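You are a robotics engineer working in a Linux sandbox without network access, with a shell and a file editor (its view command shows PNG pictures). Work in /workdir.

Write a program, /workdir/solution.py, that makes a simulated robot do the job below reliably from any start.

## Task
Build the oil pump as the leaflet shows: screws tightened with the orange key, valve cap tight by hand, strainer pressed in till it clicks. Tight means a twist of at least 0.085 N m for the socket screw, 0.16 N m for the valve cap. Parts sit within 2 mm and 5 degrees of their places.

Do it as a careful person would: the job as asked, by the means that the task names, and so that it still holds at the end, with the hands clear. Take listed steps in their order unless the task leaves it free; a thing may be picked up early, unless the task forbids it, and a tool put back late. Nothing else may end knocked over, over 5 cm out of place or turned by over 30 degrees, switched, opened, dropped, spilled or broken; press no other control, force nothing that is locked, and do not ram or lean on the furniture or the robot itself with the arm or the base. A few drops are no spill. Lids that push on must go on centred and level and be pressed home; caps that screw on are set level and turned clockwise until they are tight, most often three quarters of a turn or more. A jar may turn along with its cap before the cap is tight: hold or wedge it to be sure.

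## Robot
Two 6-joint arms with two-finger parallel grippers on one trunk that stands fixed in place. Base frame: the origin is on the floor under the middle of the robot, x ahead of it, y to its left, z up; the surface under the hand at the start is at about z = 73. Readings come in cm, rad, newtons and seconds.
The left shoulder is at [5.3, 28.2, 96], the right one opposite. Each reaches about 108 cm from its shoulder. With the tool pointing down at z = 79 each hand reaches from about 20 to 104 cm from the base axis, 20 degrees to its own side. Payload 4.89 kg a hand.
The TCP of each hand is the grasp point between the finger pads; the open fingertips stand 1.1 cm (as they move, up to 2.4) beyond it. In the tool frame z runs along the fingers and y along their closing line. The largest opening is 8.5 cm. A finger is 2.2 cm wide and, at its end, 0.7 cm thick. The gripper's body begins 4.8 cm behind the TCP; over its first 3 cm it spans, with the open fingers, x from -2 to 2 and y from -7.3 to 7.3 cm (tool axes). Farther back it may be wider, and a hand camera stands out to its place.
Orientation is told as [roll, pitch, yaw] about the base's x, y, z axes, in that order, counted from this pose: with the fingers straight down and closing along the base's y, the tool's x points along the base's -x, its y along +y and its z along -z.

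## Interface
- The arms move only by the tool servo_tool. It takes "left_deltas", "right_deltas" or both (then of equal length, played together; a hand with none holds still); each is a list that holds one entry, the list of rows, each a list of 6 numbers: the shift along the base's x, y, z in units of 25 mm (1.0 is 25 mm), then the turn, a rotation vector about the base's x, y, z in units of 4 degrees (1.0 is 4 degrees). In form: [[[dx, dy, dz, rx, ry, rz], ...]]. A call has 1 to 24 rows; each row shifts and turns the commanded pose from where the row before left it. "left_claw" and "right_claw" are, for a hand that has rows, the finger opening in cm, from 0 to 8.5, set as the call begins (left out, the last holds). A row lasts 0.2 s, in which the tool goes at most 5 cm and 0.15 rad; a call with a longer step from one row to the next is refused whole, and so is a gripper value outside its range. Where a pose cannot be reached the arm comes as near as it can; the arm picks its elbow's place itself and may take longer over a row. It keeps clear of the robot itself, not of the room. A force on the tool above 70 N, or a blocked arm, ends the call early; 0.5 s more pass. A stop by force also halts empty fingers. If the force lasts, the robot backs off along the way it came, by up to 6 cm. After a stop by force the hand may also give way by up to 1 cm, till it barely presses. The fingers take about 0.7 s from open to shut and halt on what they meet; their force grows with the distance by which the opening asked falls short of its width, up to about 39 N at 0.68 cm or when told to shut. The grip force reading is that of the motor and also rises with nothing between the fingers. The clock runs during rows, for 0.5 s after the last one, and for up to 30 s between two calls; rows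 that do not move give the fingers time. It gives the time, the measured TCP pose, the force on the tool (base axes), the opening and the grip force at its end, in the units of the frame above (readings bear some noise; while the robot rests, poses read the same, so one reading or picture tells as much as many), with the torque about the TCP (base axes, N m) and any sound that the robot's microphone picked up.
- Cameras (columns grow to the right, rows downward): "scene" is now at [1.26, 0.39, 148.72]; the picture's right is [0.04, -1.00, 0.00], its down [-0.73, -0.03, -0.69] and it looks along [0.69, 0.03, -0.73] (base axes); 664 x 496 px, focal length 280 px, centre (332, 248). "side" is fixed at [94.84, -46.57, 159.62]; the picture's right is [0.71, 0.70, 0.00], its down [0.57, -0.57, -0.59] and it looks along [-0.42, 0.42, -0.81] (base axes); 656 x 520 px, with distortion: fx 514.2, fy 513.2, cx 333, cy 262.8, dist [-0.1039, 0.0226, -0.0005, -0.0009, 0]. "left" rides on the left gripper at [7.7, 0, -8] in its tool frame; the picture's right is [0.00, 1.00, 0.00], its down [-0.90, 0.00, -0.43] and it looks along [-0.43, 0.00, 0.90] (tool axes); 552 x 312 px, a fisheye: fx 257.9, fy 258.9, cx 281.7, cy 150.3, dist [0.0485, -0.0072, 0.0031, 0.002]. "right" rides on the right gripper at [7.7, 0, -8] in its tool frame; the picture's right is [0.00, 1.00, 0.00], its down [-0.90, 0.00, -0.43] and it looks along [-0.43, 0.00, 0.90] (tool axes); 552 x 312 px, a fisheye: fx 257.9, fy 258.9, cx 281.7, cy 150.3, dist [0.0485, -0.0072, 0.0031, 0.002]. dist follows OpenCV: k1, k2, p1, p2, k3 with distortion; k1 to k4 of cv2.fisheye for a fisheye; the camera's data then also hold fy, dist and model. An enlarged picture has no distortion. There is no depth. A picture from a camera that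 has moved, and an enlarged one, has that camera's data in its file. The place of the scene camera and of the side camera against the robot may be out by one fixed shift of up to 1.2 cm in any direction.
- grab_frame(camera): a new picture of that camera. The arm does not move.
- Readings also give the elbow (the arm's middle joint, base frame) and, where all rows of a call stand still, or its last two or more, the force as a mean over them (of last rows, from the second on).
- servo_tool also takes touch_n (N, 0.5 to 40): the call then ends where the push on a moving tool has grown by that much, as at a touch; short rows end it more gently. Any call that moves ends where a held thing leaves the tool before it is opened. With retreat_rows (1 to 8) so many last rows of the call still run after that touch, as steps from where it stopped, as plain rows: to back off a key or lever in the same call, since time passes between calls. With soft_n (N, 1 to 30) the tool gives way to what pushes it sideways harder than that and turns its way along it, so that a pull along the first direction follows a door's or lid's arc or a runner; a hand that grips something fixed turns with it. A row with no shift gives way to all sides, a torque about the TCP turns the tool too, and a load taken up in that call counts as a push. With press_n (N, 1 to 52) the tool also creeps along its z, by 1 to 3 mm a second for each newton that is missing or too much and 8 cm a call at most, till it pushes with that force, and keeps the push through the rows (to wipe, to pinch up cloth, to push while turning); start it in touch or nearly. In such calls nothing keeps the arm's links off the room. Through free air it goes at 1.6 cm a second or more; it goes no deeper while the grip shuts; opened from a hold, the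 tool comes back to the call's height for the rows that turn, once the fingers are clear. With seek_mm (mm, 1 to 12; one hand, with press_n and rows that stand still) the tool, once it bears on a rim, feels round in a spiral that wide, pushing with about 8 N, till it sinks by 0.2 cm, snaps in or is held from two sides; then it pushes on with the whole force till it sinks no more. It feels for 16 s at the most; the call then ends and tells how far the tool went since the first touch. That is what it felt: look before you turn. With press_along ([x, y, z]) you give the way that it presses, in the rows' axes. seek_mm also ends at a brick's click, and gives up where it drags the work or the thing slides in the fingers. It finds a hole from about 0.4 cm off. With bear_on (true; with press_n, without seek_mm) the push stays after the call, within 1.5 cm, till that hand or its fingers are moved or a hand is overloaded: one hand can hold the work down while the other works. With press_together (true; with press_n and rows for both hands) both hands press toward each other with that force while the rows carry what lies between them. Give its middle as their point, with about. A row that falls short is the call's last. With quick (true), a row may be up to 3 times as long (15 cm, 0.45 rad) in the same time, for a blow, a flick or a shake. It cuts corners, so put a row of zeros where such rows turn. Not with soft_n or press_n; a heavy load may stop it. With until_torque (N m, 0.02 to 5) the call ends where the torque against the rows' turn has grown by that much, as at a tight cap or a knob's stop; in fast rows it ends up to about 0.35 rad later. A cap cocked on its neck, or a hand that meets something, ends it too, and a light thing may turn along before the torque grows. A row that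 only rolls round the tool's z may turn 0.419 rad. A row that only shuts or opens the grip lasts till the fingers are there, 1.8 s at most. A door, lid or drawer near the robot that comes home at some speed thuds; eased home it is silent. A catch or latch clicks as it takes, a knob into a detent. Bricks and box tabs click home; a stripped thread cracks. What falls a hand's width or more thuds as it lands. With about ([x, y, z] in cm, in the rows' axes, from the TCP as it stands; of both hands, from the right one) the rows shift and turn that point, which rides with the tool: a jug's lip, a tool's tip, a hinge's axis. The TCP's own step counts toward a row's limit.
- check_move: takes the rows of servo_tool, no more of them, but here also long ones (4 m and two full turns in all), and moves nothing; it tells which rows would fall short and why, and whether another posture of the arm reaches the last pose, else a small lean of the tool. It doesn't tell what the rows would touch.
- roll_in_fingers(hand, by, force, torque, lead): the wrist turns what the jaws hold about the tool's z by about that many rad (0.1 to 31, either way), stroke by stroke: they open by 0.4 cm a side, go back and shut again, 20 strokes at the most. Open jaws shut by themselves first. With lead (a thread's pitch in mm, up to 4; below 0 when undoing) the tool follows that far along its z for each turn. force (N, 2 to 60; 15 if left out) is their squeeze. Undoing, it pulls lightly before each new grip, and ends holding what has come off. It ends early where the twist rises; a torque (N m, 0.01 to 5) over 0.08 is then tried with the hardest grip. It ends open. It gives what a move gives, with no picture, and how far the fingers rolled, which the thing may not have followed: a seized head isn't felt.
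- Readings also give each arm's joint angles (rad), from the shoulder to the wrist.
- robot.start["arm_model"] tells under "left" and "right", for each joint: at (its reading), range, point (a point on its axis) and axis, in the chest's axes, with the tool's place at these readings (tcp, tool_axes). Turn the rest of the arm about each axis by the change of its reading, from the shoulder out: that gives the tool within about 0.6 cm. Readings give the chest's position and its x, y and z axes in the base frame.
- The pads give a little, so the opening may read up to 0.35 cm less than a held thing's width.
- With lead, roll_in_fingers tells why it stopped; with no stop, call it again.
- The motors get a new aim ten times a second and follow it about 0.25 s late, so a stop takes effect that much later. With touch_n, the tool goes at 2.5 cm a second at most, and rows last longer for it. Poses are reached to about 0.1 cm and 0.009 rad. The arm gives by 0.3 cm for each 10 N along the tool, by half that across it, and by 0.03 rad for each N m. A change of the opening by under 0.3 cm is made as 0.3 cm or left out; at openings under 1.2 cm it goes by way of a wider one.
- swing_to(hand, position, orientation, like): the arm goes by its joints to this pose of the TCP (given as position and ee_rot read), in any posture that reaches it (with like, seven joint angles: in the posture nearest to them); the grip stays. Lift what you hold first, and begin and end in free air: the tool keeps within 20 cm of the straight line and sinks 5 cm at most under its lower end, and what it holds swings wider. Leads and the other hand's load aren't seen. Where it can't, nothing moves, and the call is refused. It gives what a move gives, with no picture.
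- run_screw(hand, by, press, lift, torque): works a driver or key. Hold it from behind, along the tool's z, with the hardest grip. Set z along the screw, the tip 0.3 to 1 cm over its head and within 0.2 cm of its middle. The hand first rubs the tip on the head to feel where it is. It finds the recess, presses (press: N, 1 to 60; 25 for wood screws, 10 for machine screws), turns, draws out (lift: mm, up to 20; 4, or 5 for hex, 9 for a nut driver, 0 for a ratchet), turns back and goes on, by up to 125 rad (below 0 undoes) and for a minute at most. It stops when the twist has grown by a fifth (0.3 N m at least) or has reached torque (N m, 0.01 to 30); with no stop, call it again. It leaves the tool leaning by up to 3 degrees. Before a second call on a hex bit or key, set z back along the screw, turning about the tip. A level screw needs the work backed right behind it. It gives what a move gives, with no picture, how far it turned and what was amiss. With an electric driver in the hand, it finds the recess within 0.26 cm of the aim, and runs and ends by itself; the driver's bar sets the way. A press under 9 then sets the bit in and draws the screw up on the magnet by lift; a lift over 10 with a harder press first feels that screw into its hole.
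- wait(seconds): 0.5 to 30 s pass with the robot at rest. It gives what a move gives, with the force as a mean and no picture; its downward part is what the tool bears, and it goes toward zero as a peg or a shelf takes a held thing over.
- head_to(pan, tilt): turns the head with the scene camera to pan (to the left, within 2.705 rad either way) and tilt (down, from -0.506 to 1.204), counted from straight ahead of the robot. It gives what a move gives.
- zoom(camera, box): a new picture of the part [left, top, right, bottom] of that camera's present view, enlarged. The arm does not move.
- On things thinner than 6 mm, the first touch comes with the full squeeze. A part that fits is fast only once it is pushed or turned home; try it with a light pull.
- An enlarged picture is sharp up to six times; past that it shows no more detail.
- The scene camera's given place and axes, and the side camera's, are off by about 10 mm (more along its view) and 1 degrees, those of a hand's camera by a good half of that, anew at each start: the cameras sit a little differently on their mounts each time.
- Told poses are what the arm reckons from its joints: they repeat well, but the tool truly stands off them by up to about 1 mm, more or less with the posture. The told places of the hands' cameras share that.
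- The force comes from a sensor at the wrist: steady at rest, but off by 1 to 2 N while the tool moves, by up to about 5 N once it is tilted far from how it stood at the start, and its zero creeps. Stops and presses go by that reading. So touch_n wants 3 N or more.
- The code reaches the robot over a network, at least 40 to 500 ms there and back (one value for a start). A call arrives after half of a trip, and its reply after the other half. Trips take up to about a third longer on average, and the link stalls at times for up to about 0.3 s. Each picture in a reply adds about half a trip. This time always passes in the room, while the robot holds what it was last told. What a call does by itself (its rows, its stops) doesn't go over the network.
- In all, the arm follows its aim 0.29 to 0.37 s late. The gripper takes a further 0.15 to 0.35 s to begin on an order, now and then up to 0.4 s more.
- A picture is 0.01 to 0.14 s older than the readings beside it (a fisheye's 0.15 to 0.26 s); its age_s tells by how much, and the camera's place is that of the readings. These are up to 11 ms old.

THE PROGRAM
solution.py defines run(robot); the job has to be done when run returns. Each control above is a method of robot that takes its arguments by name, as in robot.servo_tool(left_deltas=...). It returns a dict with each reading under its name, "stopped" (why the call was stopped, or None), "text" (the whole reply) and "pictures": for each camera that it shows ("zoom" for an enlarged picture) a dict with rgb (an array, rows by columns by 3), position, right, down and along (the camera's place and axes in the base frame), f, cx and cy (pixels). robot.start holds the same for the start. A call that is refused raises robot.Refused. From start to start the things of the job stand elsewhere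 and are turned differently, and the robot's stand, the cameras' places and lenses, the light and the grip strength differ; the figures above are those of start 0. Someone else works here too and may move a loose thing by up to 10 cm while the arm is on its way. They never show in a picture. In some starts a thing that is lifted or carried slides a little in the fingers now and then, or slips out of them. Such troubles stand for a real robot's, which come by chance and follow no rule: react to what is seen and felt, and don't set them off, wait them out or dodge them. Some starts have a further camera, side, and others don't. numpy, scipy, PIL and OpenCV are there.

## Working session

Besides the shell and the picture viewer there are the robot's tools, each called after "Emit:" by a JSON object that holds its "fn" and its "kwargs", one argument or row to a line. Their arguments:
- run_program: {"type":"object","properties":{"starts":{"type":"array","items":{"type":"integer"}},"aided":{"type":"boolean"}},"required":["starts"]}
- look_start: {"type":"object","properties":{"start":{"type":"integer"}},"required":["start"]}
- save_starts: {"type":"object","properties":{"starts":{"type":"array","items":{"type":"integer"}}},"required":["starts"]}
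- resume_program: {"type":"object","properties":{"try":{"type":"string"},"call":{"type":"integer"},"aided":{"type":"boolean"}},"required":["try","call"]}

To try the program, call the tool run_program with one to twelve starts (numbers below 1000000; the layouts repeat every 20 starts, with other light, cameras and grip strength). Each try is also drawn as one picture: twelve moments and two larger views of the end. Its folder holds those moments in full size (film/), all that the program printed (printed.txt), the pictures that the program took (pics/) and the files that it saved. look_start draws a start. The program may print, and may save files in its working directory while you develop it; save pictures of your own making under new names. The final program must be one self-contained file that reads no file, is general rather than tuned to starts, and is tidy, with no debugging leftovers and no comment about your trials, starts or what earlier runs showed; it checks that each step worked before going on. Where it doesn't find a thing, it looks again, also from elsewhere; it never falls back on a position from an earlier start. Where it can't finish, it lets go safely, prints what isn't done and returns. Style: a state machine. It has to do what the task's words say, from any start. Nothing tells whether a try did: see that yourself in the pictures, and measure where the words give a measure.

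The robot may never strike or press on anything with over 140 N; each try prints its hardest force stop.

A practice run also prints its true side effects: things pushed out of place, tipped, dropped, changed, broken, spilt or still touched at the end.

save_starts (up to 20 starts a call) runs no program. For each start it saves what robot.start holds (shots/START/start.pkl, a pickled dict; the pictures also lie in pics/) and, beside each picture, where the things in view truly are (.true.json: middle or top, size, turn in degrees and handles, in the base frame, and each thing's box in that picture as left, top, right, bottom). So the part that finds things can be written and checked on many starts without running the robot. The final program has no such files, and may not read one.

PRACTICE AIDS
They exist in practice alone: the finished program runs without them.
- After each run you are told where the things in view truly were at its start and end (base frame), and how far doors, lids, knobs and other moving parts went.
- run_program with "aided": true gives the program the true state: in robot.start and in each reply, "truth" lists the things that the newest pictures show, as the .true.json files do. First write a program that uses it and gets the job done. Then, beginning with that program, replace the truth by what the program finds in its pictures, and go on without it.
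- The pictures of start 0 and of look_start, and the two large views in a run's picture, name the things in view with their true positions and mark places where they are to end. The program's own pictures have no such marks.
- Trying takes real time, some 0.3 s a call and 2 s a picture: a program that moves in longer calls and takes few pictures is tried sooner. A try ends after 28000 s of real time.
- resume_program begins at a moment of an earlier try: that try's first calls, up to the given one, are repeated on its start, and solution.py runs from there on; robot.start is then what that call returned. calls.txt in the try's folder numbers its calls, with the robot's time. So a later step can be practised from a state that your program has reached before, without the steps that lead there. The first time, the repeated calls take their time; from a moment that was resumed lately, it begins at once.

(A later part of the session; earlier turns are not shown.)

```bash
cd /workdir && cat src/f_bench.py
```

```text
# --------------------------------------------------------------------- bench

TABLE_TOP = 73.0
CRUISE = TABLE_TOP + 9.0


def tilted(yaw=0.0, pitch=0.0, roll=0.0):
    """Tool axes turned so from straight down; a pitch above zero points the fingers back at the robot."""
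    return rot(yaw * Z) @ rot(pitch * Y) @ rot(roll * X) @ HAND_DOWN


def raised(body):
    """A board or the pump without the plate that it stands on."""
    return Body(Shape(body.shape.solids[1:]), body.T)


class Bench:
    """Knows what stands where, and gets the arms and their cameras round it."""

    def __init__(self, robot):
        self.link = Link(robot)
        self.left, self.right = self.arms = Arm(self.link, 'left'), Arm(self.link, 'right')
        self.things = {}
        self.fitted = {}

    def other(self, arm):
        return self.right if arm is self.left else self.left

    def arms_for(self, point):
        """Both arms, the one on the point's side first."""
        return self.arms if point[1] > 0 else self.arms[::-1]

    @property
    def middle(self):
        """The place on the table midway between the boards."""
        return (self.things['gear board'].T[:3, 3] + self.things['cover board'].T[:3, 3]) / 2

    def place(self, name, body):
        """Notes where a thing is; the pump takes its fitted parts along."""
        self.things[name] = body
        if name == 'pump':
            self.things.update({part: local.at(body.T @ local.T) for part, local in self.fitted.items()})

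    def around(self, point, within, without=()):
        return [body for name, body in self.things.items() if name not in without and body.distance(point) < within]

    # ---- keeping clear

    def clearance(self, points, without=(), limit=3.0):
        """How far each point is from the things on the bench, counted up to the limit."""
        flat = points.reshape(-1, 3)
        room, centre = np.full(len(flat), limit), flat.mean(0)
        for body in self.around(centre, np.linalg.norm(flat - centre, axis=1).max() + limit, without):
            local = apply(inv(body.T), flat)
            near = ((local > body.shape.low - limit) & (local < body.shape.high + limit)).all(1)
            room[near] = np.minimum(room[near], body.shape.distance(local[near]))
        return room.reshape(points.shape[:-1])

    def room(self, arm, T, opening=None, without=(), loaded=True, alone=False):
        """The least room, up to 3 cm, that the arm with what it holds has at a tool pose."""
        links = arm.links(T)
        if links is None:
            return -np.inf
        points, radii = hand_balls(round(arm.opening if opening is None else opening, 1))
        room = min(3.0, (self.clearance(apply(T, points), without, 3.6) - radii).min(),
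                   (self.clearance(links[0], without, 9.0) - links[1]).min())
        if loaded and arm.load:
            room = min(room, self.clearance(apply(T @ arm.load.T, arm.load.shape.surface(0.5)), without).min())
        return room if alone else min(room, self.room_between(arm, T, self.other(arm).pose, opening))

    def room_between(self, arm, T, other_T, opening=None):
        """The least room between the two arms at these tool poses."""
        other, opening = self.other(arm), round(arm.opening if opening is None else opening, 1)
        hands = Body(hand_shape(opening), T), Body(hand_shape(other.opening), other_T)
        links, gaps = (arm.links(T), other.links(other_T)), [3.0]
        for balls, hand in zip(links, hands[::-1]):
            if balls:
                gaps.append((hand.distance(balls[0]) - balls[1]).min())
        if all(links):
            (mine, my_radii), (others, other_radii) = links
            gaps.append((np.linalg.norm(mine[:, None] - others, axis=2) - my_radii[:, None] - other_radii).min())
        if np.linalg.norm(T[:3, 3] - other_T[:3, 3]) < 35:
            points, radii = hand_balls(opening)
            gaps.append((hands[1].distance(apply(T, points)) - radii).min())
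        return float(min(gaps))

    # ---- moving

    def lowest(self, arm, T):
        """The height of the lowest point of the hand and its load at a tool pose."""
        hand = apply(T, hand_balls(round(arm.opening, 1))[0])[:, 2].min()
        return min(hand, arm.load.at(T @ arm.load.T).bottom) if arm.load else hand

    def exits(self, arm, end):
        """Clear ways, as lists of poses, from a tool pose up to where the hand passes over all the parts."""
        least = max(self.room(arm, end), -3.0)
        least = min(0.7 * least, least, 1.2) - 0.08
        for back, aside in ((0, 0), (5, 0), (10, 0), (0, 3), (0, 7), (4, 4), (16, 0)):
            for azimuth in spread(0, 2 * np.pi, 0.8) if aside else [0]:
                out = moved(end @ shift(z=-back), aside * bearing(azimuth))
                way = [out] * bool(back or aside)
                rise = CRUISE - self.lowest(arm, out)
                while rise < 26 and self.room(arm, moved(out, max(rise, 0) * Z)) < 1.25:
                    rise = max(rise, 0) + 2
                way += [moved(out, rise * Z)] * bool(rise > 0)
                if rise < 26 and self.clear(arm, [end, *way], least):
                    yield way

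    def clear(self, arm, corners, least):
        """Whether the arm keeps so much room along the straight lines between tool poses."""
        return all(self.room(arm, T) > least for a, b in itertools.pairwise(corners) for T in arm.between(a, b, 1.5))

    def ways(self, arm, start, goal, low):
        """Clear ways between two tool poses, by their corners; unless low, they pass over all the parts."""
        least = min(self.room(arm, start), self.room(arm, goal))
        near = np.linalg.norm((goal - start)[:2, 3]) < 2.5 and turn_between(start, goal) < 0.5
        if (low or near) and self.clear(arm, [start, goal], min(0.7 * least, least, 1.2) - 0.08):
            yield [start, goal]
        outs, ins = ([way for way in itertools.islice(self.exits(arm, end), 2)] for end in (start, goal))
        for out, into in itertools.product(outs, ins):
            a, b = [start, *out][-1], [goal, *into][-1]
            top = max(a[2, 3], b[2, 3])
            detours = [[]] + [[moved(T, (top + rise - T[2, 3]) * Z) for T in (a, b)] for rise in (0, 4, 9, 16)]
            for height, rise in itertools.product((96, 106), (0, 6)):
                front = arm.posed((42, (start[1, 3] + goal[1, 3]) / 2, height))
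                detours.append([moved(a, rise * Z), front, moved(b, rise * Z)])
            detours += [[a @ shift(z=-first), b @ shift(z=-last)] for first, last in ((0, 8), (8, 0), (8, 8), (14, 14))]
            for detour in detours:
                if self.clear(arm, [a, *detour, b], 1.1):
                    yield [start, *out, *detour, *into[::-1], goal]

    def route(self, arm, start, goal, low=False):
        """A clear path from one tool pose to another, or None."""
        corners = self.room(arm, goal) >= 0 and next(self.ways(arm, start, goal, low), None)
        if not corners:
            return None
        legs = [(a, b) for a, b in itertools.pairwise(corners) if np.abs(a - b).max() > 1e-6]
        return [T for a, b in legs for T in arm.between(a, b) + [b]] or [goal]

    def travel(self, arm, goal, opening=None, low=False):
        """Takes the arm through free air to a tool pose."""
        if opening is not None and abs(opening - arm.opening) > 0.25:
            self.set_opening(arm, opening)
        start = arm.pose
        if abs(arm.spin(start)) > SPIN_LIMIT - 0.03:
            self.follow(arm, arm.between(start, arm.posed(start[:3, 3], start[:3, 2], 0.94 * arm.spin(start))))
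        path = self.route(arm, arm.pose, goal, low)
        if path is None:
            raise NoWay(f'the {arm.side} arm finds no clear way')
        self.follow(arm, path)

    def set_opening(self, arm, opening):
        """Opens or shuts the empty fingers, after rising to where they have room for it."""
        if min(self.room(arm, arm.pose, width) for width in (opening, (opening + arm.opening) / 2)) < 0.3:
            for way in itertools.islice(self.exits(arm, arm.pose), 1):
                path = [T for a, b in itertools.pairwise([arm.pose, *way]) for T in arm.between(a, b) + [b]]
                if path:
                    self.follow(arm, path)
        arm.grip(opening)

    def follow(self, arm, path):
        stopped = self.link.play({arm: path})['stopped']
        if stopped:
            raise Setback(f'the {arm.side} arm was stopped: {stopped}')
        if np.linalg.norm(arm.pose[:3, 3] - path[-1][:3, 3]) > 0.6:
            raise Setback(f'the {arm.side} arm fell short')

    def creep(self, arm, goal, touch, stride=0.5):
        """Moves straight and slowly to a tool pose or till the tool meets something; returns how far it falls short."""
        short = np.inf
        for _ in range(3):
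            stopped = self.link.play({arm: arm.between(arm.pose, goal, stride, 0.04)}, touch_n=touch)['stopped']
            before, short = short, float(np.linalg.norm(arm.pose[:3, 3] - goal[:3, 3]))
            if arm.load and arm.opening < 0.15:
                raise Setback(f'the load has slipped from the {arm.side} hand')
            if not stopped or short < 0.12 or short > before - 0.1:
                break
        return short

    def rest(self, arm):
        """Sends the arm out of the way."""
        home = arm.posed((40, 30 * arm.sign - 4, 102))
        if np.linalg.norm(arm.pose[:3, 3] - home[:3, 3]) > 2:
            self.travel(arm, home)

    # ---- looking

    def station(self, arm, eye, axes):
        """The tool pose, with these axes, that puts the arm's camera at the eye."""
        return pose(axes, eye - axes @ arm.camera[:3, 3])

    def facing(self, arm, target, distance, axes):
        """The tool pose, with these axes, from which the camera sees the target clear of the fingers."""
        return self.station(arm, target - distance * axes @ arm.camera[:3, :3] @ unit((0, -0.2, 1)), axes)

    def close_looks(self, arm, body, radius):
        """Pictures of a body from three sides, or none if the arm cannot get there."""
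        target, points = body.middle, apply(body.T, body.shape.surface(0.6))
        blockers = [other for other in self.around(target, 20) if other.distance(target) > 0.3]
        options = []
        for yaw, pitch, roll in ((0, 0, 0), (0, -0.3, 0), (0, 0, 0.35), (0, -0.3, 0.35), (0.9, 0, 0), (-0.9, 0, 0),
                                 (0, 0.35, 0), (0, -0.6, 0), (0, 0, -0.35)):
            axes = tilted(yaw, pitch, roll)
            for far, (back, aside) in itertools.product(
                    (21, 26), ((0.1, 0), (0.55, 0.3), (0.55, -0.3), (0.15, 0.4), (0.15, -0.4))):
                eye = target + far * axes @ unit((back, aside, -1))
                T = self.station(arm, eye, axes)
                if self.room(arm, T, FULL_OPEN, alone=True) > 1.5:
                    hidden = np.mean(np.any([other.hides(points, eye, -0.02) for other in blockers], 0))
                    options.append((T, unit(eye - target), far / 30 + 2 * hidden + 0.3 * (abs(yaw) + abs(pitch) + abs(roll))))
            if len(options) > 13:
                break
        if len(options) < 3:
            return []

        def worth(trio):
            a, b, c = (way for _, way, _ in trio)
            return 3 * min(angle(a, b), angle(b, c), angle(a, c), 0.5) - sum(cost for _, _, cost in trio)

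        views = []
        self.rest(self.other(arm))
        trio = max(itertools.combinations(options, 3), key=worth)
        spares = sorted((option for option in options if all(option is not other for other in trio)), key=lambda option: option[2])
        for T, _, _ in [*trio, *spares[:5]]:
            if len(views) < 3:
                with contextlib.suppress(NoWay):
                    self.travel(arm, T, FULL_OPEN)
                    views.append(arm.close_view(target, radius))
        return views if len(views) > 1 else []

    def survey(self, arm, centre):
        """Whole and enlarged pictures of about 50 by 50 cm of the table, from two places."""
        wide, close = [], []
        self.rest(self.other(arm))
        for back, inward, pitch in ((2, -3, 0.2), (18, 7, 0)):
            eye = np.array([centre[0] - back, centre[1] - inward * arm.sign, TABLE_TOP + 43])
            toward = np.array([np.sign(50 - eye[0]), -np.sign(eye[1]), 0])
            options = (self.station(arm, eye + step * toward, tilted(0, pitch)) for step in range(0, 30, 3))
            T = next((T for T in options if self.room(arm, T, FULL_OPEN) > 2), None)
            if T is not None:
                self.travel(arm, T, FULL_OPEN)
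                wide.append(arm.wide_view())
                for x, y in itertools.product((-11, 7), (-12, 12)):
                    close.append(arm.close_view(np.array([centre[0] + x, centre[1] + y, TABLE_TOP]), 15))
        return wide, close

    # ---- getting to know the bench

    def overview(self, back):
        """A whole picture of the bench from each hand."""
        goals = {arm: pose(tilted(0, 0.2), (56 - back, 22 * arm.sign, 110 + back)) for arm in self.arms}
        self.link.play({arm: arm.between(arm.pose, goal) for arm, goal in goals.items()},
                       dict.fromkeys(self.arms, FULL_OPEN), rest=1)
        views = [arm.wide_view() for arm in self.arms]
        for arm, view in zip(self.arms, views):
            arm.white = view.white = mat_colour(view, TABLE_TOP)
        return views

    def spot_pump(self, views):
        """The pump, roughly and perhaps the wrong way round, by its blue plate."""
        plan = Plan(views, TABLE_TOP + 1)
        score, pump = plan.slab(plan.share('blue'), PUMP, spread(0, np.pi, 0.06), TABLE_TOP)
        if score < 0.2:
            raise Setback('the pump is not in sight')
        return pump

    def chart(self, views):
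        """Finds the boards, the table's edges and the leaflet in whole pictures."""
        plan = Plan(views, TABLE_TOP + 1)
        xs, ys = plan.places[:, 0, 0], plan.places[0, :, 1]
        wood = plan.share('wood')
        for name, shape, sign in (('gear board', GEAR_BOARD, 1), ('cover board', COVER_BOARD, -1)):
            side = sign * (ys - self.things['pump'].T[1, 3]) > 0
            score, self.things[name] = plan.slab(wood * side, shape, spread(-0.4, 0.4, 0.03) - np.pi / 2, TABLE_TOP)
            if score < 0.5:
                raise Setback(f'the {name} is not in sight')
        self.things['post'] = Body(KEY_POST, self.things['cover board'].T @ KEY_POST_ON_BOARD)
        x, y, _ = self.middle

        plan = Plan(views, TABLE_TOP)
        mat = plan.share('mat')
        across = ys[ndimage.minimum_filter1d(mat[(xs > x - 30) & (xs < x - 16)].mean(0), 5) > 0.5]
        along = xs[ndimage.minimum_filter1d(mat[:, np.abs(ys - y) < 30].mean(1), 5) > 0.5]
        if not len(across) or not len(along) or across[-1] < y + 40:
            raise Setback('the edges of the table are not in sight')
        table = Block((min(along[0], x - 35), x + 38), (min(across[0], y - 55) - 1, across[-1] + 1), (TABLE_TOP - 4, TABLE_TOP))
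        self.things['table'] = Body(Shape([table]), pose())
        self.things['wall'] = Body(Shape([Block((-50, 150), (across[-1] + 2, 150), (0, 250))]), pose())
        self.things['back wall'] = Body(Shape([Block((x + 38, 200), (-150, 150), (0, 250))]), pose())

        paper = plan.share('paper') * (xs > x + 10)[:, None] * (np.abs(ys - y) < 50) > 0.5
        paper = ndimage.binary_opening(ndimage.binary_closing(paper, np.ones((1, 9))), np.ones((2, 25)))
        foot = np.argmax(paper.sum(1) * plan.STEP > 25)
        if foot:
            run = np.convolve(paper[foot:foot + 4].any(0), np.ones(int(42 / plan.STEP)), 'same')
            origin = xs[foot], ys[run == run.max()].mean(), TABLE_TOP
            self.things['leaflet'] = Body(LEAFLET, pose(rot(LEAFLET_LEAN * Y), origin))

    def refine_board(self, name, views):
        self.things[name], _ = fit(self.things[name], views, 0.8, give=(1, 1, 0.02, 1e-4, 1e-4, 0.05))
        self.things['post'] = Body(KEY_POST, self.things['cover board'].T @ KEY_POST_ON_BOARD)

    def calibrate(self, arm):
        """Finds how the arm's camera truly sits, and where the pump is; returns the camera's correction."""
        pump = self.things['pump']
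        target, views = apply(pump.T, FACE * Z), []
        self.rest(self.other(arm))
        for yaw, pitch, roll, far in ((0, 0.1, 0, 25), (-1.1, 0, 0, 21), (0, -0.3, 0, 24), (1.1, 0, 0, 21),
                                      (0, 0.4, 0, 21), (0, 0, -0.35 * arm.sign, 22), (0, 0, 0.3 * arm.sign, 22)):
            options = (self.facing(arm, target, far + more, tilted(yaw, pitch, roll)) for more in (0, 3, 6))
            T = next((T for T in options if self.room(arm, T, FULL_OPEN) > 2.5), None)
            if T is not None:
                self.travel(arm, T, FULL_OPEN)
                views.append(arm.close_view(target, 9 if views else 11.5))
        if len(views) < 5:
            raise Setback(f'the {arm.side} camera cannot get round the pump')
        found = []
        for half_turn in (0, np.pi):
            start = pump.at(pump.T @ pose(rot(half_turn * Z)))
            seen, _ = max((fit(start.at(moved(start.T, (x, y, 0))), views[:1], 0.7, give=(1, 1, 1, 0.01, 0.01, 0.1))
                           for x in (-1, 0, 1) for y in (-1, 0, 1)), key=lambda pair: pair[1])
            for share in (0, 0.5, 1):
                x, y = (seen.T + share * (start.T - seen.T))[:2, 3]
                guess = seen.at(pose(rot(heading(seen.T) * Z), (x, y, TABLE_TOP)))
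                first = inv(views[0].T) @ guess.T @ inv(seen.T) @ views[0].T
                placed, error, _ = calibrate(guess, [view.corrected(first) for view in views], 1.0)
                placed, rest, agree = calibrate(placed, [view.corrected(first @ error) for view in views], 0.25)
                found.append((agree, placed, first @ error @ rest))
        agree, placed, error = max(found, key=lambda trio: trio[0])
        worst = min(fit(placed, [view.corrected(error)], 0.1, give=(1e-3,) * 6)[1] for view in views)
        if agree < 0.5 or worst < 0.3:
            raise Setback(f'the {arm.side} camera does not make out the pump')
        self.place('pump', placed)
        arm.mount_error = arm.mount_error @ error
        return error

    def find_pump(self, arm):
        """Finds the pump anew after it has been moved."""
        self.rest(self.other(arm))
        self.travel(arm, pose(tilted(0, 0.2), (self.middle[0] - 14, self.middle[1] + 6 * arm.sign, 106)), FULL_OPEN)
        rough = self.spot_pump([arm.wide_view()])
        views = [arm.close_view(rough.middle, 13)]
        guesses = [rough.at(moved(rough.T, (x, y, 0)) @ pose(rot(turn * Z)))
                   for x, y, turn in itertools.product((-1, 0, 1), (-1, 0, 1), (0, np.pi))]
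        found = [fit(guess, views, 0.7, [part.at(guess.T @ part.T) for part in self.fitted.values()],
                     give=(1, 1, 0.03, 1e-4, 1e-4, 0.1)) for guess in guesses]
        pump, agree = max(found, key=lambda pair: pair[1])
        if agree < 0.45:
            raise Setback('the pump cannot be made out')
        self.place('pump', pump)
```

```bash
cd /workdir && cat src/e_search.py src/g_grips.py
```

```text
# -------------------------------------------------------------------- search

class Patch:
    """The part of a view around a point, resampled so that a shape has a standard size in it."""

    def __init__(self, view, shape, centre, span):
        self.shape, self.eye, self.scale = shape, view.eye, 26 / shape.reach
        self.axes, self.far = frame(centre - view.eye), np.linalg.norm(centre - view.eye)
        self.span = int(span * self.scale) + 1
        self.half = self.span + 42
        line = np.arange(-self.half, self.half + 1) / self.scale
        pixels = view.project(centre + grid(line, line) @ self.axes[:, :2].T)
        blur = max(0.3, 0.6 * np.linalg.norm(pixels[self.half, self.half] - pixels[self.half, self.half + 1]))
        clear = view.within(pixels) & (view.sample(view.silhouette(filter(None, [view.hand])), pixels) == 0)
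        self.shown = clear[self.half - 20:self.half + 21, self.half - 20:self.half + 21].mean()

        tones = cv2.GaussianBlur(view.sample(cv2.GaussianBlur(view.tones, (0, 0), blur), pixels), (0, 0), 0.8)
        down, right = np.gradient(tones, axis=(0, 1))
        power = (down ** 2 + right ** 2).sum(2) + 0.009 ** 2
        maps = {'straight': (down ** 2 - right ** 2).sum(2) / power, 'slanted': 2 * (down * right).sum(2) / power}
        maps.update({s.stuff: view.sample(view.likeness(s.stuff), pixels) for s in shape.solids})
        size = 2 * self.span + 1
        self.windows = {name: sliding_window_view(cv2.GaussianBlur(np.float32(image * clear), (0, 0), 0.7), (size, size))
                        for name, image in maps.items()}

    def place(self, points):
        c = (points - self.eye) @ self.axes
        return c[..., :2] / c[..., 2:] * self.far * self.scale

    def gather(self, name, points):
        index = np.clip(self.place(points).round().astype(int) + 42, 0, 84)
        return self.windows[name][index[:, 0], index[:, 1]]

    def scores(self, axes, middle):
        """How well the shape, turned so, matches at each shift in the picture."""
        if self.shape.round:
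            axes = frame(axes[:, 2], self.eye - middle)
        T = pose(axes, middle - axes @ self.shape.middle)
        (points, tangents), patches = self.shape.look((self.eye - middle) @ axes)
        points, tangents = apply(T, points[::2]), tangents[::2] @ axes.T
        along = self.place(points + 0.01 * tangents) - self.place(points)
        weights = np.linalg.norm(along, axis=1)
        a, b = (along / (weights[:, None] + 1e-9)).T
        edges = (np.tensordot(weights * (b * b - a * a), self.gather('straight', points), 1)
                 - np.tensordot(weights * 2 * a * b, self.gather('slanted', points), 1)) / weights.sum()
        colour = 0.0
        for side, weight in ((0, 1.0), (1, -0.8)):
            samples = [self.gather(name, apply(T, patch[side][::2])) for name, patch in patches.items()]
            colour = colour + weight * np.concatenate(samples).mean(0)
        return edges + 0.6 * colour


def attitudes(shape):
    """The ways in which a part may be turned."""
    if not shape.round:
        return [rot(a * Z) @ rot(tilt * X) for tilt in np.radians([0, 30, 60, 90, 120, 180])
                for a in spread(0, 2 * np.pi, 0.2)]
    tilts = np.radians([0, 14, 28, 45, 63, 78, 90, 104, 122, 145, 180])
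    return [frame(bearing(a, tilt)) for tilt in tilts for a in spread(0, 2 * np.pi, 0.25 / max(np.sin(tilt), 0.01))]


def scan(shape, views, centre, span, ground, keep=4):
    """Tries a shape in all attitudes near a point, on the ground or on something low; returns the best bodies."""
    patches = [Patch(view, shape, centre, 1.3 * span + 0.4) for view in views if view.within(view.project(centre))]
    patches = [patch for patch in patches if patch.shown > 0.6]
    if not patches:
        return []
    stride = max(0.06 * shape.reach, span / 9)
    line = np.arange(-int(span / stride), int(span / stride) + 1) * stride
    rises = np.arange(0, 1.8, stride)
    hull, lookups, found = shape.surface(0.5) - shape.middle, {}, []
    for axes in attitudes(shape):
        lift = round((ground - (hull @ axes[2]).min() - centre[2]) / stride)
        if lift not in lookups:
            places = centre + grid(line, line, rises + lift * stride).reshape(-1, 3)
            lookups[lift] = places, [p.place(places).round().astype(int) + p.span + 1 for p in patches]
        places, indices = lookups[lift]
        total = sum(np.pad(patch.scores(axes, centre), 1)[tuple(np.clip(index, 0, 2 * patch.span + 2).T)]
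                    for patch, index in zip(patches, indices)) / len(patches)
        found.append((float(total.max()), Body(shape, pose(axes, places[total.argmax()] - axes @ shape.middle))))
    best = []
    for _, body in sorted(found, key=lambda pair: -pair[0]):
        if len(best) < keep and all((angle(body.axis, other.axis) if shape.round else turn_between(body.T, other.T)) > 0.5
                                    for other in best):
            best.append(body)
    return best


def colour_match(body, views, blockers=()):
    """How far the pictures show the body's colours within its outline and other ones around it."""
    sums, counts = np.zeros(2), np.zeros(2)
    for view in views:
        axes = frame(body.axis, view.eye - body.middle) if body.shape.round else body.T[:3, :3]
        T = pose(axes, body.T[:3, 3])
        for stuff, sides in body.shape.look((view.eye - body.middle) @ axes)[1].items():
            for side, points in enumerate(sides):
                points = apply(T, points)
                points = points[view.shows(points, blockers)]
                if len(points):
                    sums[side] += view.sample(view.likeness(stuff), view.project(points)[None]).sum()
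                    counts[side] += len(points)
    return float(sums / np.maximum(counts, 1) @ (1, -0.8))


def best_fit(guesses, views, slack, blockers=(), **freedom):
    """Fits each guess; returns the evidence of edges and colours for the best one, and that body."""
    found = [(0.0, None)]
    for guess in guesses:
        body, edges = fit(guess, views, slack, blockers, **freedom)
        on_its_head = body.axis[2] < -0.8
        found.append((edges + 0.5 * colour_match(body, views, blockers) - 0.06 * on_its_head, body))
    return max(found, key=lambda pair: pair[0])


def recognise(shape, views, centre, span, ground, blockers=()):
    """The best fitting pose of a shape near a point, as (evidence, body)."""
    return best_fit(scan(shape, views, centre, span, ground), views, 0.13 * shape.reach, blockers)


def blobs(views, stuff, radius, table, known, count):
    """The places on the table where the pictures most agree on a spot of this stuff and size."""
    eye, ground = np.mean([view.eye for view in views], 0), table.high[2]
    low, high = np.maximum(eye - 42, table.low), np.minimum(eye + 42, table.high)
    level = grid(np.arange(low[0], high[0], 0.3), np.arange(low[1], high[1], 0.3), [ground])[:, :, 0]
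    spots = []
    for view in views:
        clear = 1 - view.silhouette([*known, *filter(None, [view.hand])])
        size = 0.75 * radius * np.mean(view.f) / (view.eye[2] - ground)
        down, right = np.gradient(cv2.GaussianBlur(view.likeness(stuff) * clear, (0, 0), size))
        (a, b), (_, c) = np.gradient(down), np.gradient(right)
        spots.append((size ** 2 * np.sqrt(np.maximum(a * c - b * b, 0)) * (a < 0), clear))
    heats = []
    rises = np.arange(0.4, 1.5 + 2 * radius, 0.7)
    for rise in rises:
        total, seen = 0.0, 0.0
        for view, (spot, clear) in zip(views, spots):
            pixels = view.project(level + rise * Z)
            shown = view.within(pixels, 6) * view.sample(clear, pixels)
            total, seen = total + shown * np.sqrt(np.maximum(view.sample(spot, pixels), 0)), seen + shown
        heats.append(total / np.maximum(seen + 0.2, 1.6))
    heat = np.max(heats, 0)
    peaks = np.argwhere((heat == ndimage.maximum_filter(heat, int(2 * (radius + 0.6) / 0.3))) & (heat > 0.1))
    peaks = sorted(map(tuple, peaks), key=lambda peak: -heat[peak])[:count]
    return [level[peak] + rises[np.argmax([h[peak] for h in heats])] * Z for peak in peaks]


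def mat_colour(view, ground):
    """The mat's colour in this camera, taken where it does not gleam."""
    pixels = view.project(grid(np.arange(36.0, 85), np.arange(-45.0, 50), [ground])[:, :, 0])
    logs = np.log(view.sample(cv2.GaussianBlur(view.rgb, (0, 0), 1), pixels)[view.within(pixels)] + 3.0)
    red, green, blue = logs.T
    logs = logs[(green > red) & (green > blue) & (2 * green - red - blue < 0.5)]
    return np.exp(np.median(logs[logs[:, 1] < np.median(logs[:, 1])], 0))


class Plan:
    """The pictures laid on a level plane."""
    STEP = 0.4

    def __init__(self, views, height):
        self.places = grid(np.arange(15, 115, self.STEP), np.arange(-85, 90, self.STEP), [height])[:, :, 0]
        self.layers = []
        for view in views:
            pixels = view.project(self.places)
            shown = view.within(pixels, 8) & (view.sample(view.silhouette([view.hand]), pixels) == 0)
            self.layers.append((view, pixels, shown / np.linalg.norm(self.places - view.eye, axis=-1) ** 4))

    def share(self, stuff):
        total = sum(weight * view.sample(view.likeness(stuff), pixels) for view, pixels, weight in self.layers)
        return np.float32(total / (sum(weight for _, _, weight in self.layers) + 1e-15))

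    def slab(self, image, shape, yaws, ground):
        """Lays the shape's first block where the image is brightest under it and darkest around it."""
        block = shape.solids[0]
        line = np.arange(-50, 51) * self.STEP
        found = []
        for yaw in yaws:
            gap = block.distance(grid(line, line, [block.high[2]])[:, :, 0] @ rot(yaw * Z))
            inside, around = gap < 1e-6, (gap > 0.4) & (gap < 2)
            heat = cv2.filter2D(image, -1, np.float32(inside / inside.sum() - 0.6 * around / around.sum()))
            x, y, _ = self.places[np.unravel_index(heat.argmax(), heat.shape)]
            found.append((float(heat.max()), Body(shape, pose(rot(yaw * Z), (x, y, ground)))))
        return max(found, key=lambda pair: pair[0])


# --------------------------------------------------------------------- grips

class Kind:
    """A kind of part.

    count: how many there are. sure: the evidence from which it counts as seen.
    blob: the stuff and radius by which it shows from afar, and how far its middle may be from there.
    top: the width, and the height of the fingertips on it, for a grip along its axis.
    flank: the width, the lower and upper end of the stretch, and its distance from the axis, for a grip
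    from the side that leaves the top to the other hand. twin: a turn after which it looks the same.
    """

    def __init__(self, name, shape, count, sure, blob, top, flank, twin=None):
        self.name, self.shape, self.count, self.sure = name, shape, count, sure
        self.blob, self.top, self.flank, self.twin = blob, top, flank, twin

    def twins(self, body):
        if self.twin is None:
            return [body]
        return [body, body.at(body.T @ turned(pose(), np.pi * self.twin, self.shape.middle))]


KINDS = {kind.name: kind for kind in (
    Kind('long gear', LONG_GEAR, 1, 0.6, ('grey', 1.6, 1.9), (1.2, 4.2), (3.4, 1.1, 2.9, 0)),
    Kind('short gear', SHORT_GEAR, 1, 0.56, ('grey', 1.6, 1.6), (1.2, 2.85), (3.4, 1.1, 2.45, 0)),
    Kind('plunger', PLUNGER, 1, 0.6, ('steel', 0.6, 1.4), (0.6, 3.35), (1.2, 0.1, 1.8, 0)),
    Kind('spring', SPRING, 1, 0.8, ('red', 0.7, 1.1), (1.06, 2.1), (1.06, 0.0, 1.8, 0), twin=X),
    Kind('cap', CAP, 1, 0.7, ('brass', 1.5, 1.3), (3.0, 1.3), (3.0, 0.0, 1.05, 0)),
    Kind('strainer', STRAINER, 1, 0.54, ('grey', 1.9, 1.7), (4.2, 2.65), (2.0, 1.2, 2.25, 0)),
    Kind('cover', COVER, 1, 0.75, ('green', 3.2, 2.5), (5.6, 0.12), (5.6, 0.0, 1.0, 2.5)),
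    Kind('pin', PIN, 2, 0.72, ('brass', 0.55, 0.85), (0.8, 1.5), (0.8, 0.1, 1.2, 0), twin=X),
    Kind('screw', SCREW, 3, 0.65, ('black', 0.55, 0.8), (1.0, 1.36), (0.58, 0.08, 1.1, 0)),
    Kind('key', KEY, 1, 0.75, ('orange', 1.5, 5.2), (1.6, 8.3), (0.54, 5.0, 7.7, 0), twin=Z))}
LOOKALIKES = {'long gear': 'short gear', 'short gear': 'long gear'}


class Style(enum.Enum):
    TOP = 'along its axis, fit for setting it in'
    FLANK = 'from the side, fit for handing it over'
    ROUGH = 'anyhow, fit only for laying it elsewhere'


class Grip(collections.namedtuple('Grip', 'style body G width opening worth')):
    """A way to take a body: G is the tool's pose in its frame, opening the width to come with."""

    @property
    def T(self):
        return self.body.T @ self.G

    def flipped(self):
        return self._replace(G=self.G @ np.diag([-1.0, -1.0, 1.0, 1.0]))


def pinch(width, point, ahead, closing, depth=0.0, across=0.0):
    """The tool pose at which a point lies between the pads, so deep behind their ends and so far off their middle."""
    axes = np.column_stack([np.cross(closing, ahead), closing, ahead])
    return pose(axes, point - axes @ (across, 0, fingertip(width) - depth))


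def sideways(slant, roll):
    """The ways ahead and of closing for a hand that comes at an upright axis from the side."""
    return -bearing(roll, np.pi - slant), bearing(roll - np.pi / 2)


def top_grips(kind, body):
    width, tips = kind.top
    if body.axis[2] > 0.4:
        spins = spread(0, np.pi, 0.17) if kind.shape.round else [np.pi / 2]
        asides = (0, -1.7, 1.7) if kind.shape is COVER else [0]
        for spin, aside, short in itertools.product(spins, asides, (0, 0.15, 0.3)):
            G = pinch(width, np.array([aside, 0, tips + short]), -Z, bearing(spin))
            yield G, width, -3 * short - 0.3 * abs(aside)


def flank_grips(kind, body):
    width, low, limit, aside = kind.flank
    up = body.T[2, :3]
    rolls = (0, np.pi) if aside else np.arctan2(up[1], up[0]) + np.linspace(0, 2 * np.pi, 28, endpoint=False)
    for slant, depth in itertools.product(np.radians([90, 101, 112, 78, 62, 45]), (1.0, 0.6, 0.44, 0.32, 0.22)):
        height = limit - depth * (np.cos(slant) + np.sin(slant)) + min(0, (1.3 + depth) * np.cos(slant))
        G = pinch(width, np.array([aside, 0, height]), *sideways(slant, 0), depth, depth - PAD_HALF_WIDTH)
        line = apply(inv(G), grid([aside], [0], spread(low, limit, 0.05))[0, 0])
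        held = 0.05 * np.sum((np.abs(line[:, 0]) < PAD_HALF_WIDTH - 0.05) & (line[:, 2] < fingertip(width) - 0.1))
        worth = min(held, 1) + 1.5 * min(depth, 0.3 + 0.2 * width) - 0.6 * abs(slant - np.pi / 2)
        for roll in rolls:
            rolled = pose(rot(roll * Z)) @ G
            lean = angle(rolled[:3, 2], -up)
            if held > 0.4 and lean < 1.15:
                yield rolled, width, worth - 0.3 * lean


def rough_grips(kind, body):
    points = apply(body.T, kind.shape.surface(0.2)) - body.middle
    flat = np.arctan2(body.axis[1], body.axis[0]) if kind.shape.round else heading(body.T)
    for turn in np.linspace(0, np.pi, 12, endpoint=False):
        closing = bearing(flat + turn)
        low, high = (points @ closing).min(), (points @ closing).max()
        if high - low < FULL_OPEN - 1.2:
            for lean, depth, across in itertools.product((0, -0.3, 0.3, -0.6, 0.6, -0.85, 0.85), (0.8, 0.45, 0.3, 0.15),
                                                         (0, -0.5, 0.5, -0.85, 0.85)):
                T = pinch(high - low, body.middle + closing * (low + high) / 2, rot(lean * closing) @ -Z, closing, depth, across)
                askew = abs(np.sin(2 * turn)) + 0.3 * abs(np.cos(turn))
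                yield inv(body.T) @ T, high - low, 2 * min(depth, 0.5) - 0.5 * abs(across) - 0.3 * abs(lean) - 0.6 * askew


def ranked_grips(bench, arm, name, kind, style, clutter, tried):
    """The grips of one style for which the fingertips have room, the best first."""
    source = {Style.TOP: top_grips, Style.FLANK: flank_grips, Style.ROUGH: rough_grips}[style]
    grips = [Grip(style, body, G, width, width + play, worth - cost)
             for body in kind.twins(bench.things[name]) for G, width, worth in source(kind, body)
             for play, cost in ((1.2, 0), (0.6, 0.3))]

    def ends(opening, back=0.0):
        return np.array([apply(grip.T, finger_ends(round(opening(grip), 2)) - back * Z) for grip in grips])

    def room(opening, back=0.0):
        return bench.clearance(ends(opening, back), [name], 1.0).min(1)

    for test in (lambda: room(lambda grip: grip.width) - 0.02,
                 lambda: room(lambda grip: grip.opening) - 0.02,
                 lambda: bench.things[name].distance(ends(lambda grip: grip.width + 0.25)).min(1)):
        grips = grips and list(itertools.compress(grips, test() > 0))
    if not grips:
        return []
    scores = (3 * np.minimum(room(lambda grip: grip.opening, 0.25), 0.3)
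              + 1.5 * np.minimum(room(lambda grip: grip.opening, 0.6), 0.6))
    for index, grip in enumerate(grips):
        T = grip.T
        x, y, z = apply(inv(T), clutter).T
        caught = (np.abs(x) < PAD_HALF_WIDTH + 0.1) & (np.abs(y) < grip.opening / 2 + 0.8) & (z < fingertip(grip.width) + 0.25)
        repeats = sum(abs(T[:3, 1] @ other[:3, 1]) > 0.99 and T[:3, 2] @ other[:3, 2] > 0.99 for other in tried)
        scores[index] += grip.worth - min(0.1 * caught.sum(), 1.5) - 0.7 * repeats - 0.1 * abs(np.sin(arm.spin(T)))
    return [grips[index] for index in np.argsort(-scores)]


def feasible(bench, arm, name, grip, destination=None):
    """Whether the whole arm has room for a grip, and for bringing the part to its destination with it."""
    def room(back, opening):
        return bench.room(arm, grip.T @ shift(z=-back), opening, [name], alone=True)

    points, radii = hand_balls(round(grip.width + 0.25, 1))
    return (room(0, grip.opening) > 0 and room(0, grip.width) > 0 and room(1.5, grip.opening) > 0.1
            and bench.room(arm, grip.T @ shift(z=-STANDOFF), grip.opening, alone=True) > 0.1
            and (grip.body.distance(apply(grip.T, points)) - radii).min() > -0.05
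            and (destination is None or bench.room(arm, destination @ grip.G, grip.opening, alone=True) > -0.3))
```

```bash
cd /workdir && cat src/h_finder.py; cat dev/tail_log.py dev/rv.py dev/L.sh dev/ed.py
```

```text
# ------------------------------------------------------------- finding parts

Sighting = collections.namedtuple('Sighting', 'name evidence views clutter')


LEVELS = TABLE_TOP + np.array([0, BOARD_TOP, PLATE_TOP])


def upright(body):
    return body.at(turned(body.T, unit(np.cross(body.axis, Z)) * angle(body.axis, Z), body.middle))


def settled(body):
    """The body, set upright and on the surface under it where it is so within the error of the pictures."""
    if angle(body.axis, Z) * body.shape.reach < 0.11:
        body = upright(body)
    gap = min(body.bottom - LEVELS, key=lambda gap: abs(gap + 0.1))
    return body.at(moved(body.T, -gap * Z)) if -0.35 < gap < 0.15 else body


def standing(body, views, blockers):
    """The best fit of a body that stands upright on one of the surfaces, as (evidence, body)."""
    body = upright(body)
    guesses = [body.at(moved(body.T, (level - 0.08 - body.bottom) * Z)) for level in LEVELS if abs(level - body.bottom) < 1]
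    return best_fit(guesses, views, 0.13 * body.shape.reach, blockers, give=(1, 1, 0.01, 1e-4, 1e-4, 0.5))


class Finder:
    """Keeps track of the loose parts, and searches for those that are not where they were."""

    def __init__(self, bench):
        self.bench, self.loose, self.serial = bench, {}, itertools.count(1)
        self.last_places, self.decoys = {}, []

    def note(self, kind, body):
        name = f'{kind.name} {next(self.serial)}'
        self.loose[name], self.bench.things[name] = kind, body
        return name

    def forget(self, name):
        self.last_places[self.loose.pop(name)] = self.bench.things.pop(name).middle

    def known(self, kind):
        return [name for name, other in self.loose.items() if other is kind]

    def blockers(self, point, without=()):
        """What may hide a part at this point."""
        return self.bench.around(point, 15, [*without, 'table', 'gear board', 'cover board'])

    def vacant(self, body):
        """Whether nothing else is known to be where the body is."""
        return self.bench.clearance(body.middle[None] + 0.4 * Z, ['table'])[0] > 0.12

    def spot(self, kind, views, on_pump=False):
        """What looks like this kind of part in enlarged pictures, as (evidence, body), the best first."""
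        things = self.bench.things
        area = things['table'].shape.solids[0]
        known = [things[name] for name in [*self.loose, *self.bench.fitted, 'post', 'leaflet'] if name in things]
        known += [raised(things[name]) for name in ('pump', 'gear board', 'cover board')]
        if on_pump:
            x, y, _ = things['pump'].middle
            area = Block((x - 9, x + 9), (y - 9, y + 9), (TABLE_TOP, TABLE_TOP + FACE))
            known = [body for body in known if body.shape.round]
        stuff, radius, span = kind.blob
        found = []
        for centre in blobs(views, stuff, radius, area, known, 5 if radius > 1 else 7 + 2 * kind.count):
            evidence, body = recognise(kind.shape, views, centre, span, area.high[2])
            if body and evidence > 0.65 * kind.sure and self.vacant(body):
                found.append((evidence, body))
            if sum(evidence > kind.sure + 0.25 for evidence, _ in found) >= kind.count:
                break
        return sorted(found, key=lambda pair: -pair[0])

    def take_stock(self, views, names):
        """Notes the parts of these kinds: the large ones first, and the clearest of those first."""
        for large in (True, False):
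            kinds = [KINDS[name] for name in names if (KINDS[name].blob[1] > 1) == large]
            found = [(evidence - kind.sure, kind, body) for kind in kinds for evidence, body in self.spot(kind, views)]
            for margin, kind, body in sorted(found, key=lambda trio: -trio[0]):
                if margin > -0.12 and len(self.known(kind)) < kind.count and self.vacant(body):
                    self.note(kind, settled(body))

    def clutter(self, body, views):
        """Points on the table round a body where something unknown lies, such as a lead."""
        line = np.arange(-4, 4, 0.15)
        points = grid(body.middle[0] + line, body.middle[1] + line, [TABLE_TOP + 0.25]).reshape(-1, 3)
        points = points[self.bench.clearance(points, ['table'], 1.0) > 0.3]
        if not len(points):
            return points
        blockers = self.bench.around(body.middle, 10, ['table'])
        shown = np.array([view.shows(points, blockers) for view in views])
        mat = np.array([view.sample(view.likeness('mat'), view.project(points)[None])[0] for view in views])
        return points[shown.any(0) & ((shown * mat).max(0) < 0.3)]

    def examine(self, name):
        """Looks closely at a noted part and notes its exact pose; returns what was seen, or None."""
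        bench, kind, guess = self.bench, self.loose[name], self.bench.things[name]
        arms = bench.arms_for(guess.middle)
        views = next(filter(None, (bench.close_looks(arm, guess, guess.shape.reach + 2.5) for arm in arms)), None)
        if views is None:
            return None
        blockers, ground = self.blockers(guess.middle, [name]), max(TABLE_TOP, guess.bottom - 0.9)
        guesses = [guess, *scan(kind.shape, views, guess.middle, 0.4 * kind.shape.reach + 0.4, ground)]
        evidence, body = best_fit(guesses, views, 0.13 * kind.shape.reach, blockers)
        if body is None:
            return None
        body = min(kind.twins(body), key=lambda twin: angle(twin.axis, Z) + 0.1 * turn_between(twin.T, guess.T))
        if angle(body.axis, Z) < 0.5:
            steady, stands = standing(body, views, blockers)
            if steady > max(evidence - 0.12, 0):
                evidence, body = max(evidence, steady), stands
        if kind.name in LOOKALIKES:
            other = KINDS[LOOKALIKES[kind.name]]
            better, instead = recognise(other.shape, views, body.middle, 1.6, ground, blockers)
            if better > max(evidence + 0.04, other.sure) and not self.known(other):
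                self.note(other, settled(instead))
                return None
        bench.things[name] = body = settled(body)
        return Sighting(name, evidence, views, self.clutter(body, views))

    def candidates(self, kind, offset):
        """Names of what may be a part of this kind: the noted ones, then whatever fresh surveys show."""
        bench = self.bench
        yield from self.known(kind)
        last = self.last_places.get(kind, bench.middle)
        sectors = [bench.middle + (x, y, 0) for x, y in ((0, 26), (0, -26), (-18, 0), (-16, 40), (-16, -42))]
        for centre in [last + 2 * X, *sorted(sectors, key=lambda sector: np.linalg.norm(sector - last))]:
            _, views = bench.survey(bench.arms_for(centre)[0], centre + offset)
            found = self.spot(kind, views) if views else []
            if views and np.linalg.norm(centre - bench.things['pump'].middle) < 14:
                found = sorted(found + self.spot(kind, views, on_pump=True), key=lambda pair: -pair[0])
            found = [body for _, body in found
                     if not any(other is kind and np.linalg.norm(place - body.middle) < 0.8 for other, place in self.decoys)]
            del views
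            for body in found[:2]:
                if self.vacant(body):
                    yield self.note(kind, settled(body))

    def find(self, kind):
        """A sighting of a part of this kind; a doubtful one will do only if two searches show nothing better."""
        doubtful = []
        for offset in ((0, 0, 0), (7, -8, 0)):
            for name in self.candidates(kind, offset):
                before = self.bench.things[name]
                sighting = self.examine(name)
                if sighting and sighting.evidence > kind.sure:
                    return sighting
                if sighting:
                    doubtful.append((sighting.evidence, self.bench.things[name]))
                self.decoys.append((kind, before.middle))
                self.forget(name)
            self.decoys.clear()
        evidence, body = max(doubtful, key=lambda pair: pair[0], default=(0, None))
        sighting = evidence > 0.8 * kind.sure and self.examine(self.note(kind, body))
        if not sighting:
            raise NotFound(f'no {kind.name} is to be seen')
        return sighting

    def postpone(self, name):
        """Puts a part last among those of its kind."""
        self.loose[name] = self.loose.pop(name)


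# ---- development only
import resource as _rs, pickle as _pk, time as _time, sys as _sys, traceback as _tb
np.set_printoptions(precision=2,suppress=True,linewidth=170)
_SHOTS=open('shots.pkl','wb'); _T0=_time.time(); _LIMIT=[6000]; _TAG=['']; _LOG=open('log.txt','w'); _N=[0]; _LINK=[None]; _RESUME=[None]; _UNTIL=[None]
def log(*a):
    print('[%d %.0f]'%(_N[0],_LINK[0].readings['clock'] if _LINK[0] else 0),*[('%.2f'%x if isinstance(x,float) else x) for x in a],file=_LOG,flush=True)
def print(*a,**k):
    import builtins
    if 'file' in k: return builtins.print(*a,**k)
    log('PRINT',*a)
    if a[0].startswith(('Not done','The pump is','Giving')): builtins.print(*a)
_pic=Arm.picture
def _picture(self,reply,name):
    p=reply['pictures'][name]
    d={k:v for k,v in p.items() if k!='rgb'}
    d.update(png=cv2.imencode('.jpg',p['rgb'][...,::-1],[cv2.IMWRITE_JPEG_QUALITY,97,cv2.IMWRITE_JPEG_SAMPLING_FACTOR,cv2.IMWRITE_JPEG_SAMPLING_FACTOR_444])[1],tag=_TAG[0],side=self.side,pose=self.pose,opening=self.opening,call=_N[0],white=self.white,
             truth=reply.get('truth'),mount_error=self.mount_error.copy(),clock=self.link.readings['clock'],load=self.load and self.load.T,
             readings={k:v for k,v in self.link.readings.items() if k.startswith(('left_','right_'))})
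    _pk.dump(d,_SHOTS); _SHOTS.flush()
    return _pic(self,reply,name)
Arm.picture=_picture
class _Guard(BaseException): pass
_call=Link.call
_CALLS=open('replies.txt','w')
def _c(self,control,**a):
    _LINK[0]=self
    if _time.time()-_T0>_LIMIT[0] or _rs.getrusage(0).ru_maxrss>420000: raise _Guard('guard')
    r=_call(self,control,**a); _N[0]+=1
    print('---',_N[0],_TAG[0],control,{k:(len(v[0]) if 'deltas' in k else v) for k,v in a.items()},'\n',r['text'],file=_CALLS,flush=True)
    ex=[l for l in r['text'].split('\n') if l.startswith(('heard','turned','fingers rolled','stopped'))or 'amiss' in l]
    if ex or control in('run_screw','roll_in_fingers') or 'press_n' in a:
        s=a.get('hand') or ('left' if 'left_deltas' in a else 'right')
        log('  <',control[:5],s[0],{k:v for k,v in a.items() if k in('touch_n','press_n','seek_mm')} or '',r[s+'_position'],r[s+'_wrist_force'],' / '.join(x.split(';')[0][:90] for x in ex).replace('the force on the tool changed by as much as was asked','touch'))
    return r
Link.call=_c
_SHAPES={k:v for k,v in list(globals().items()) if isinstance(v,Shape)}
def _pack(b):
    n=[k for k,v in _SHAPES.items() if v is b.shape]
    return (n[0] if n else (b.shape.low,b.shape.high)),b.T
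def _unpack(x): return Body(_SHAPES[x[0]] if isinstance(x[0],str) else Shape([Block(*zip(*x[0]))]),x[1])
def _state(j):
    b=j.bench
    return dict(things={k:_pack(v) for k,v in b.things.items()},fitted={k:_pack(v) for k,v in b.fitted.items()},loose={k:v.name for k,v in j.finder.loose.items()},
       arms=[(a.mount_error,a.white,a.load and _pack(a.load),a.load_width,a.told_mount) for a in b.arms],n=_N[0],readings={k:v for k,v in b.link.readings.items() if k not in('pictures','text')},
       todo=[s.title for s in j.todo],arm=j.arm.side,style=j.style.name,post_seen=j.post_seen,tag=_TAG[0])
_SNAPS=open('snaps.pkl','wb')
class _Wrap:
    def __init__(s,r,st): s._r=r; s.start={**r.start,**st}
    def __getattr__(s,n): return getattr(s._r,n)
def _restore(robot,run,call,fake=False):
    f=open(f'/workdir/runs/{run}/snaps.pkl','rb'); start=_pk.load(f); d=None
    with contextlib.suppress(EOFError):
        while d is None or d['n']<call: d=_pk.load(f)
    j=Job(_Wrap(robot,{**(d['readings'] if fake else {}),**start})); b=j.bench; _N[0]=d['n']; _LINK[0]=b.link
    b.things={k:_unpack(v) for k,v in d['things'].items()}; b.fitted={k:_unpack(v) for k,v in d['fitted'].items()}; j.finder.loose={k:KINDS[v] for k,v in d['loose'].items()}; j.finder.serial=itertools.count(100)
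    for a,x in zip(b.arms,d['arms']): a.mount_error,a.white,a.load,a.load_width,a.told_mount=x; a.load=a.load and _unpack(a.load)
    S={s.title:s for s in STEPS}; j.todo=collections.deque(S[t] for t in d['todo']); j.step=j.todo[0] if j.todo else None; j.arm=getattr(b,d['arm']); j.style=Style[d['style']]; j.post_seen=d['post_seen']
    return j,start,d['tag']
def _wrap_state(name):
    f=getattr(Job,name)
    def g(s):
        _TAG[0]=f'{s.step.title if s.step else ""} {name.upper()}'
        if name!='begin_step': log('##',_TAG[0],s.arm.side[0] if s.arm.load else '','cpu %.0f'%_time.process_time())
        elif s.todo and s.todo[0].title==_UNTIL[0]: raise _Guard('until')
        _pk.dump(_state(s),_SNAPS); _SNAPS.flush()
        try: return f(s)
        except Setback: raise
        except Exception: log('BUG',_tb.format_exc()[-900:]); raise
    setattr(Job,name,g)
for _s in State:
    if _s is not State.DONE: _wrap_state(_s.name.lower())
def _b(x): return 'None' if x is None else '%s ax%s'%(x.middle,x.axis)
def _d(a,b,R=np.eye(3)): return '%s %.0fdeg'%((a.T-b.T)[:3,3]@R,np.degrees(angle(a.axis,b.axis)))
def _after(cls,name,show):
    f=getattr(cls,name)
    def g(s,*a,**k):
        pre=show[0](s,*a) if isinstance(show,tuple) else None
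        r=f(s,*a,**k)
        try: log('  '+name,*(show[1](s,r,pre,*a) if isinstance(show,tuple) else show(s,r,*a)))
        except Exception as e: log('  '+name,'log error',repr(e))
        return r
    setattr(cls,name,g)
_after(Bench,'calibrate',lambda s,r,arm:(arm.side,r[:3,3],np.degrees(rotvec(r[:3,:3])),s.things['pump'].T[:3,3],np.degrees(heading(s.things['pump'].T))))
_after(Finder,'take_stock',lambda s,r,v,names:['%s%s'%(n,s.bench.things[n].middle.round(1)) for n,k in s.loose.items() if k.name in names])
_after(Finder,'spot',lambda s,r,k,*a:(k.name,['%.2f'%e for e,_ in r[:6]]))
_after(Finder,'examine',lambda s,r,n:(n,r and r.evidence,_b(s.bench.things[n]),r and len(r.clutter)))
_after(Job,'choose_grip',lambda s,r:(r[0].side,r[1].style.name,'w',r[1].width,'open',r[1].opening,'lean %.0f'%np.degrees(angle(r[1].T[:3,2],-Z)),'worth',float(r[1].worth)))
_after(Hands,'close_on',lambda s,r,arm,g:(arm.side,arm.load_width,'T',arm.load.T[:3,3],arm.load.axis))
_after(Hands,'sight_load',lambda s,r,h,*a:(r[0],r[1] and _d(r[1],h.held,h.pose[:3,:3])))
_after(Hands,'measure',lambda s,r,h:(h.load.T[:3,3],h.load.axis))
_after(Hands,'lay_down',lambda s,r,arm:(_b(r),))
_after(Fitter,'look_at_base',(lambda s,arm,st,*a:s.bench.things[st.base],lambda s,r,pre,arm,st,*a:(r,(s.bench.things[st.base].T-pre.T)[:2,3])))
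_after(Fitter,'look_at_load',(lambda s,arm,st:arm.load,lambda s,r,pre,arm,st:(float(r),_d(arm.load,pre))))
_after(Fitter,'lower',lambda s,r,arm,st:(s.offset(st,arm.held)-(0,0,st.rest),))
_after(Fitter,'inspect',lambda s,r,st,v:(len(v),r[0],r[1] and s.offset(st,r[1])-(0,0,st.home)))
def run(robot):
    try:
        if _RESUME[0]:
            job,start,tag=_restore(robot,*_RESUME[0][:2]); _pk.dump(start,_SNAPS)
            first=_RESUME[0][2] if len(_RESUME[0])>2 else tag.split()[-1]
            job.calibrate=lambda:(delattr(job,'calibrate'),State[first])[1]
        else:
            _pk.dump({k:robot.start[k] for k in('arm_model','pictures')},_SNAPS); job=Job(robot)
        job.run()
    except _Guard as e: log('GUARD',e); print('Not done: guard at',_TAG[0])
    log('peak MB',_rs.getrusage(0).ru_maxrss//1024,'cpu',_time.process_time(),'wall',_time.time()-_T0)
# helpers to look at a logged run
from core import *
import os
_cwd=os.getcwd(); os.makedirs('/tmp/mt',exist_ok=True); os.chdir('/tmp/mt'); _src=open('/workdir/dev/tail_log.py').read()
exec(_src[_src.index('_SHAPES='):_src.index('_SNAPS=')]+_src[_src.index('class _Wrap'):_src.index('def _wrap_state')]); _N=[0]; _LINK=[0]; os.chdir(_cwd)
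import pickle as _pk
class Rb:
    start={}
    class Refused(Exception): pass
def at(run,call):
    """job as it was at the last state begun at or before call"""
    f=open(f'/workdir/runs/{run}/snaps.pkl','rb'); pickle.load(f); n=0
    with contextlib.suppress(EOFError):
        while True:
            d=pickle.load(f)
            if d['n']>call: break
            n=d['n']
    return _restore(Rb(),run,n,True)[0]
@functools.lru_cache(2)
def SS(run): return {s['call']:s for s in shots(run)}
def views(run,a,b): return [(c,view(s)) for c,s in SS(run).items() if a<=c<=b]
def setpose(job,run,c): job.bench.link.readings.update(SS(run)[c]['readings'])
def label(im,t): cv2.putText(im,t,(2,12),0,.42,(0,255,255)); return im
def plain(v,n=300): return cv2.resize(gam(v.rgb[...,::-1]),(n,int(n*v.rgb.shape[0]/v.rgb.shape[1])),interpolation=cv2.INTER_AREA)
L () 
{ 
    awk -v a=$2 -v b=$3 '{n=substr($1,2)+0} n>=a&&n<=b' runs/013_start$1/log.txt | sed -E 's/stopped in row [0-9]+ \((left|right) hand\): //; s/ +/ /g' | cut -c1-170
}
def sub(f,old,new):
    p='/workdir/src/'+f; s=open(p).read(); assert s.count(old)==1,(f,old,s.count(old)); open(p,'w').write(s.replace(old,new))
def between(f,a,b,new):
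    p='/workdir/src/'+f; s=open(p).read(); i=s.index(a); j=s.index(b,i) if b else len(s); open(p,'w').write(s[:i]+new+s[j:])
```

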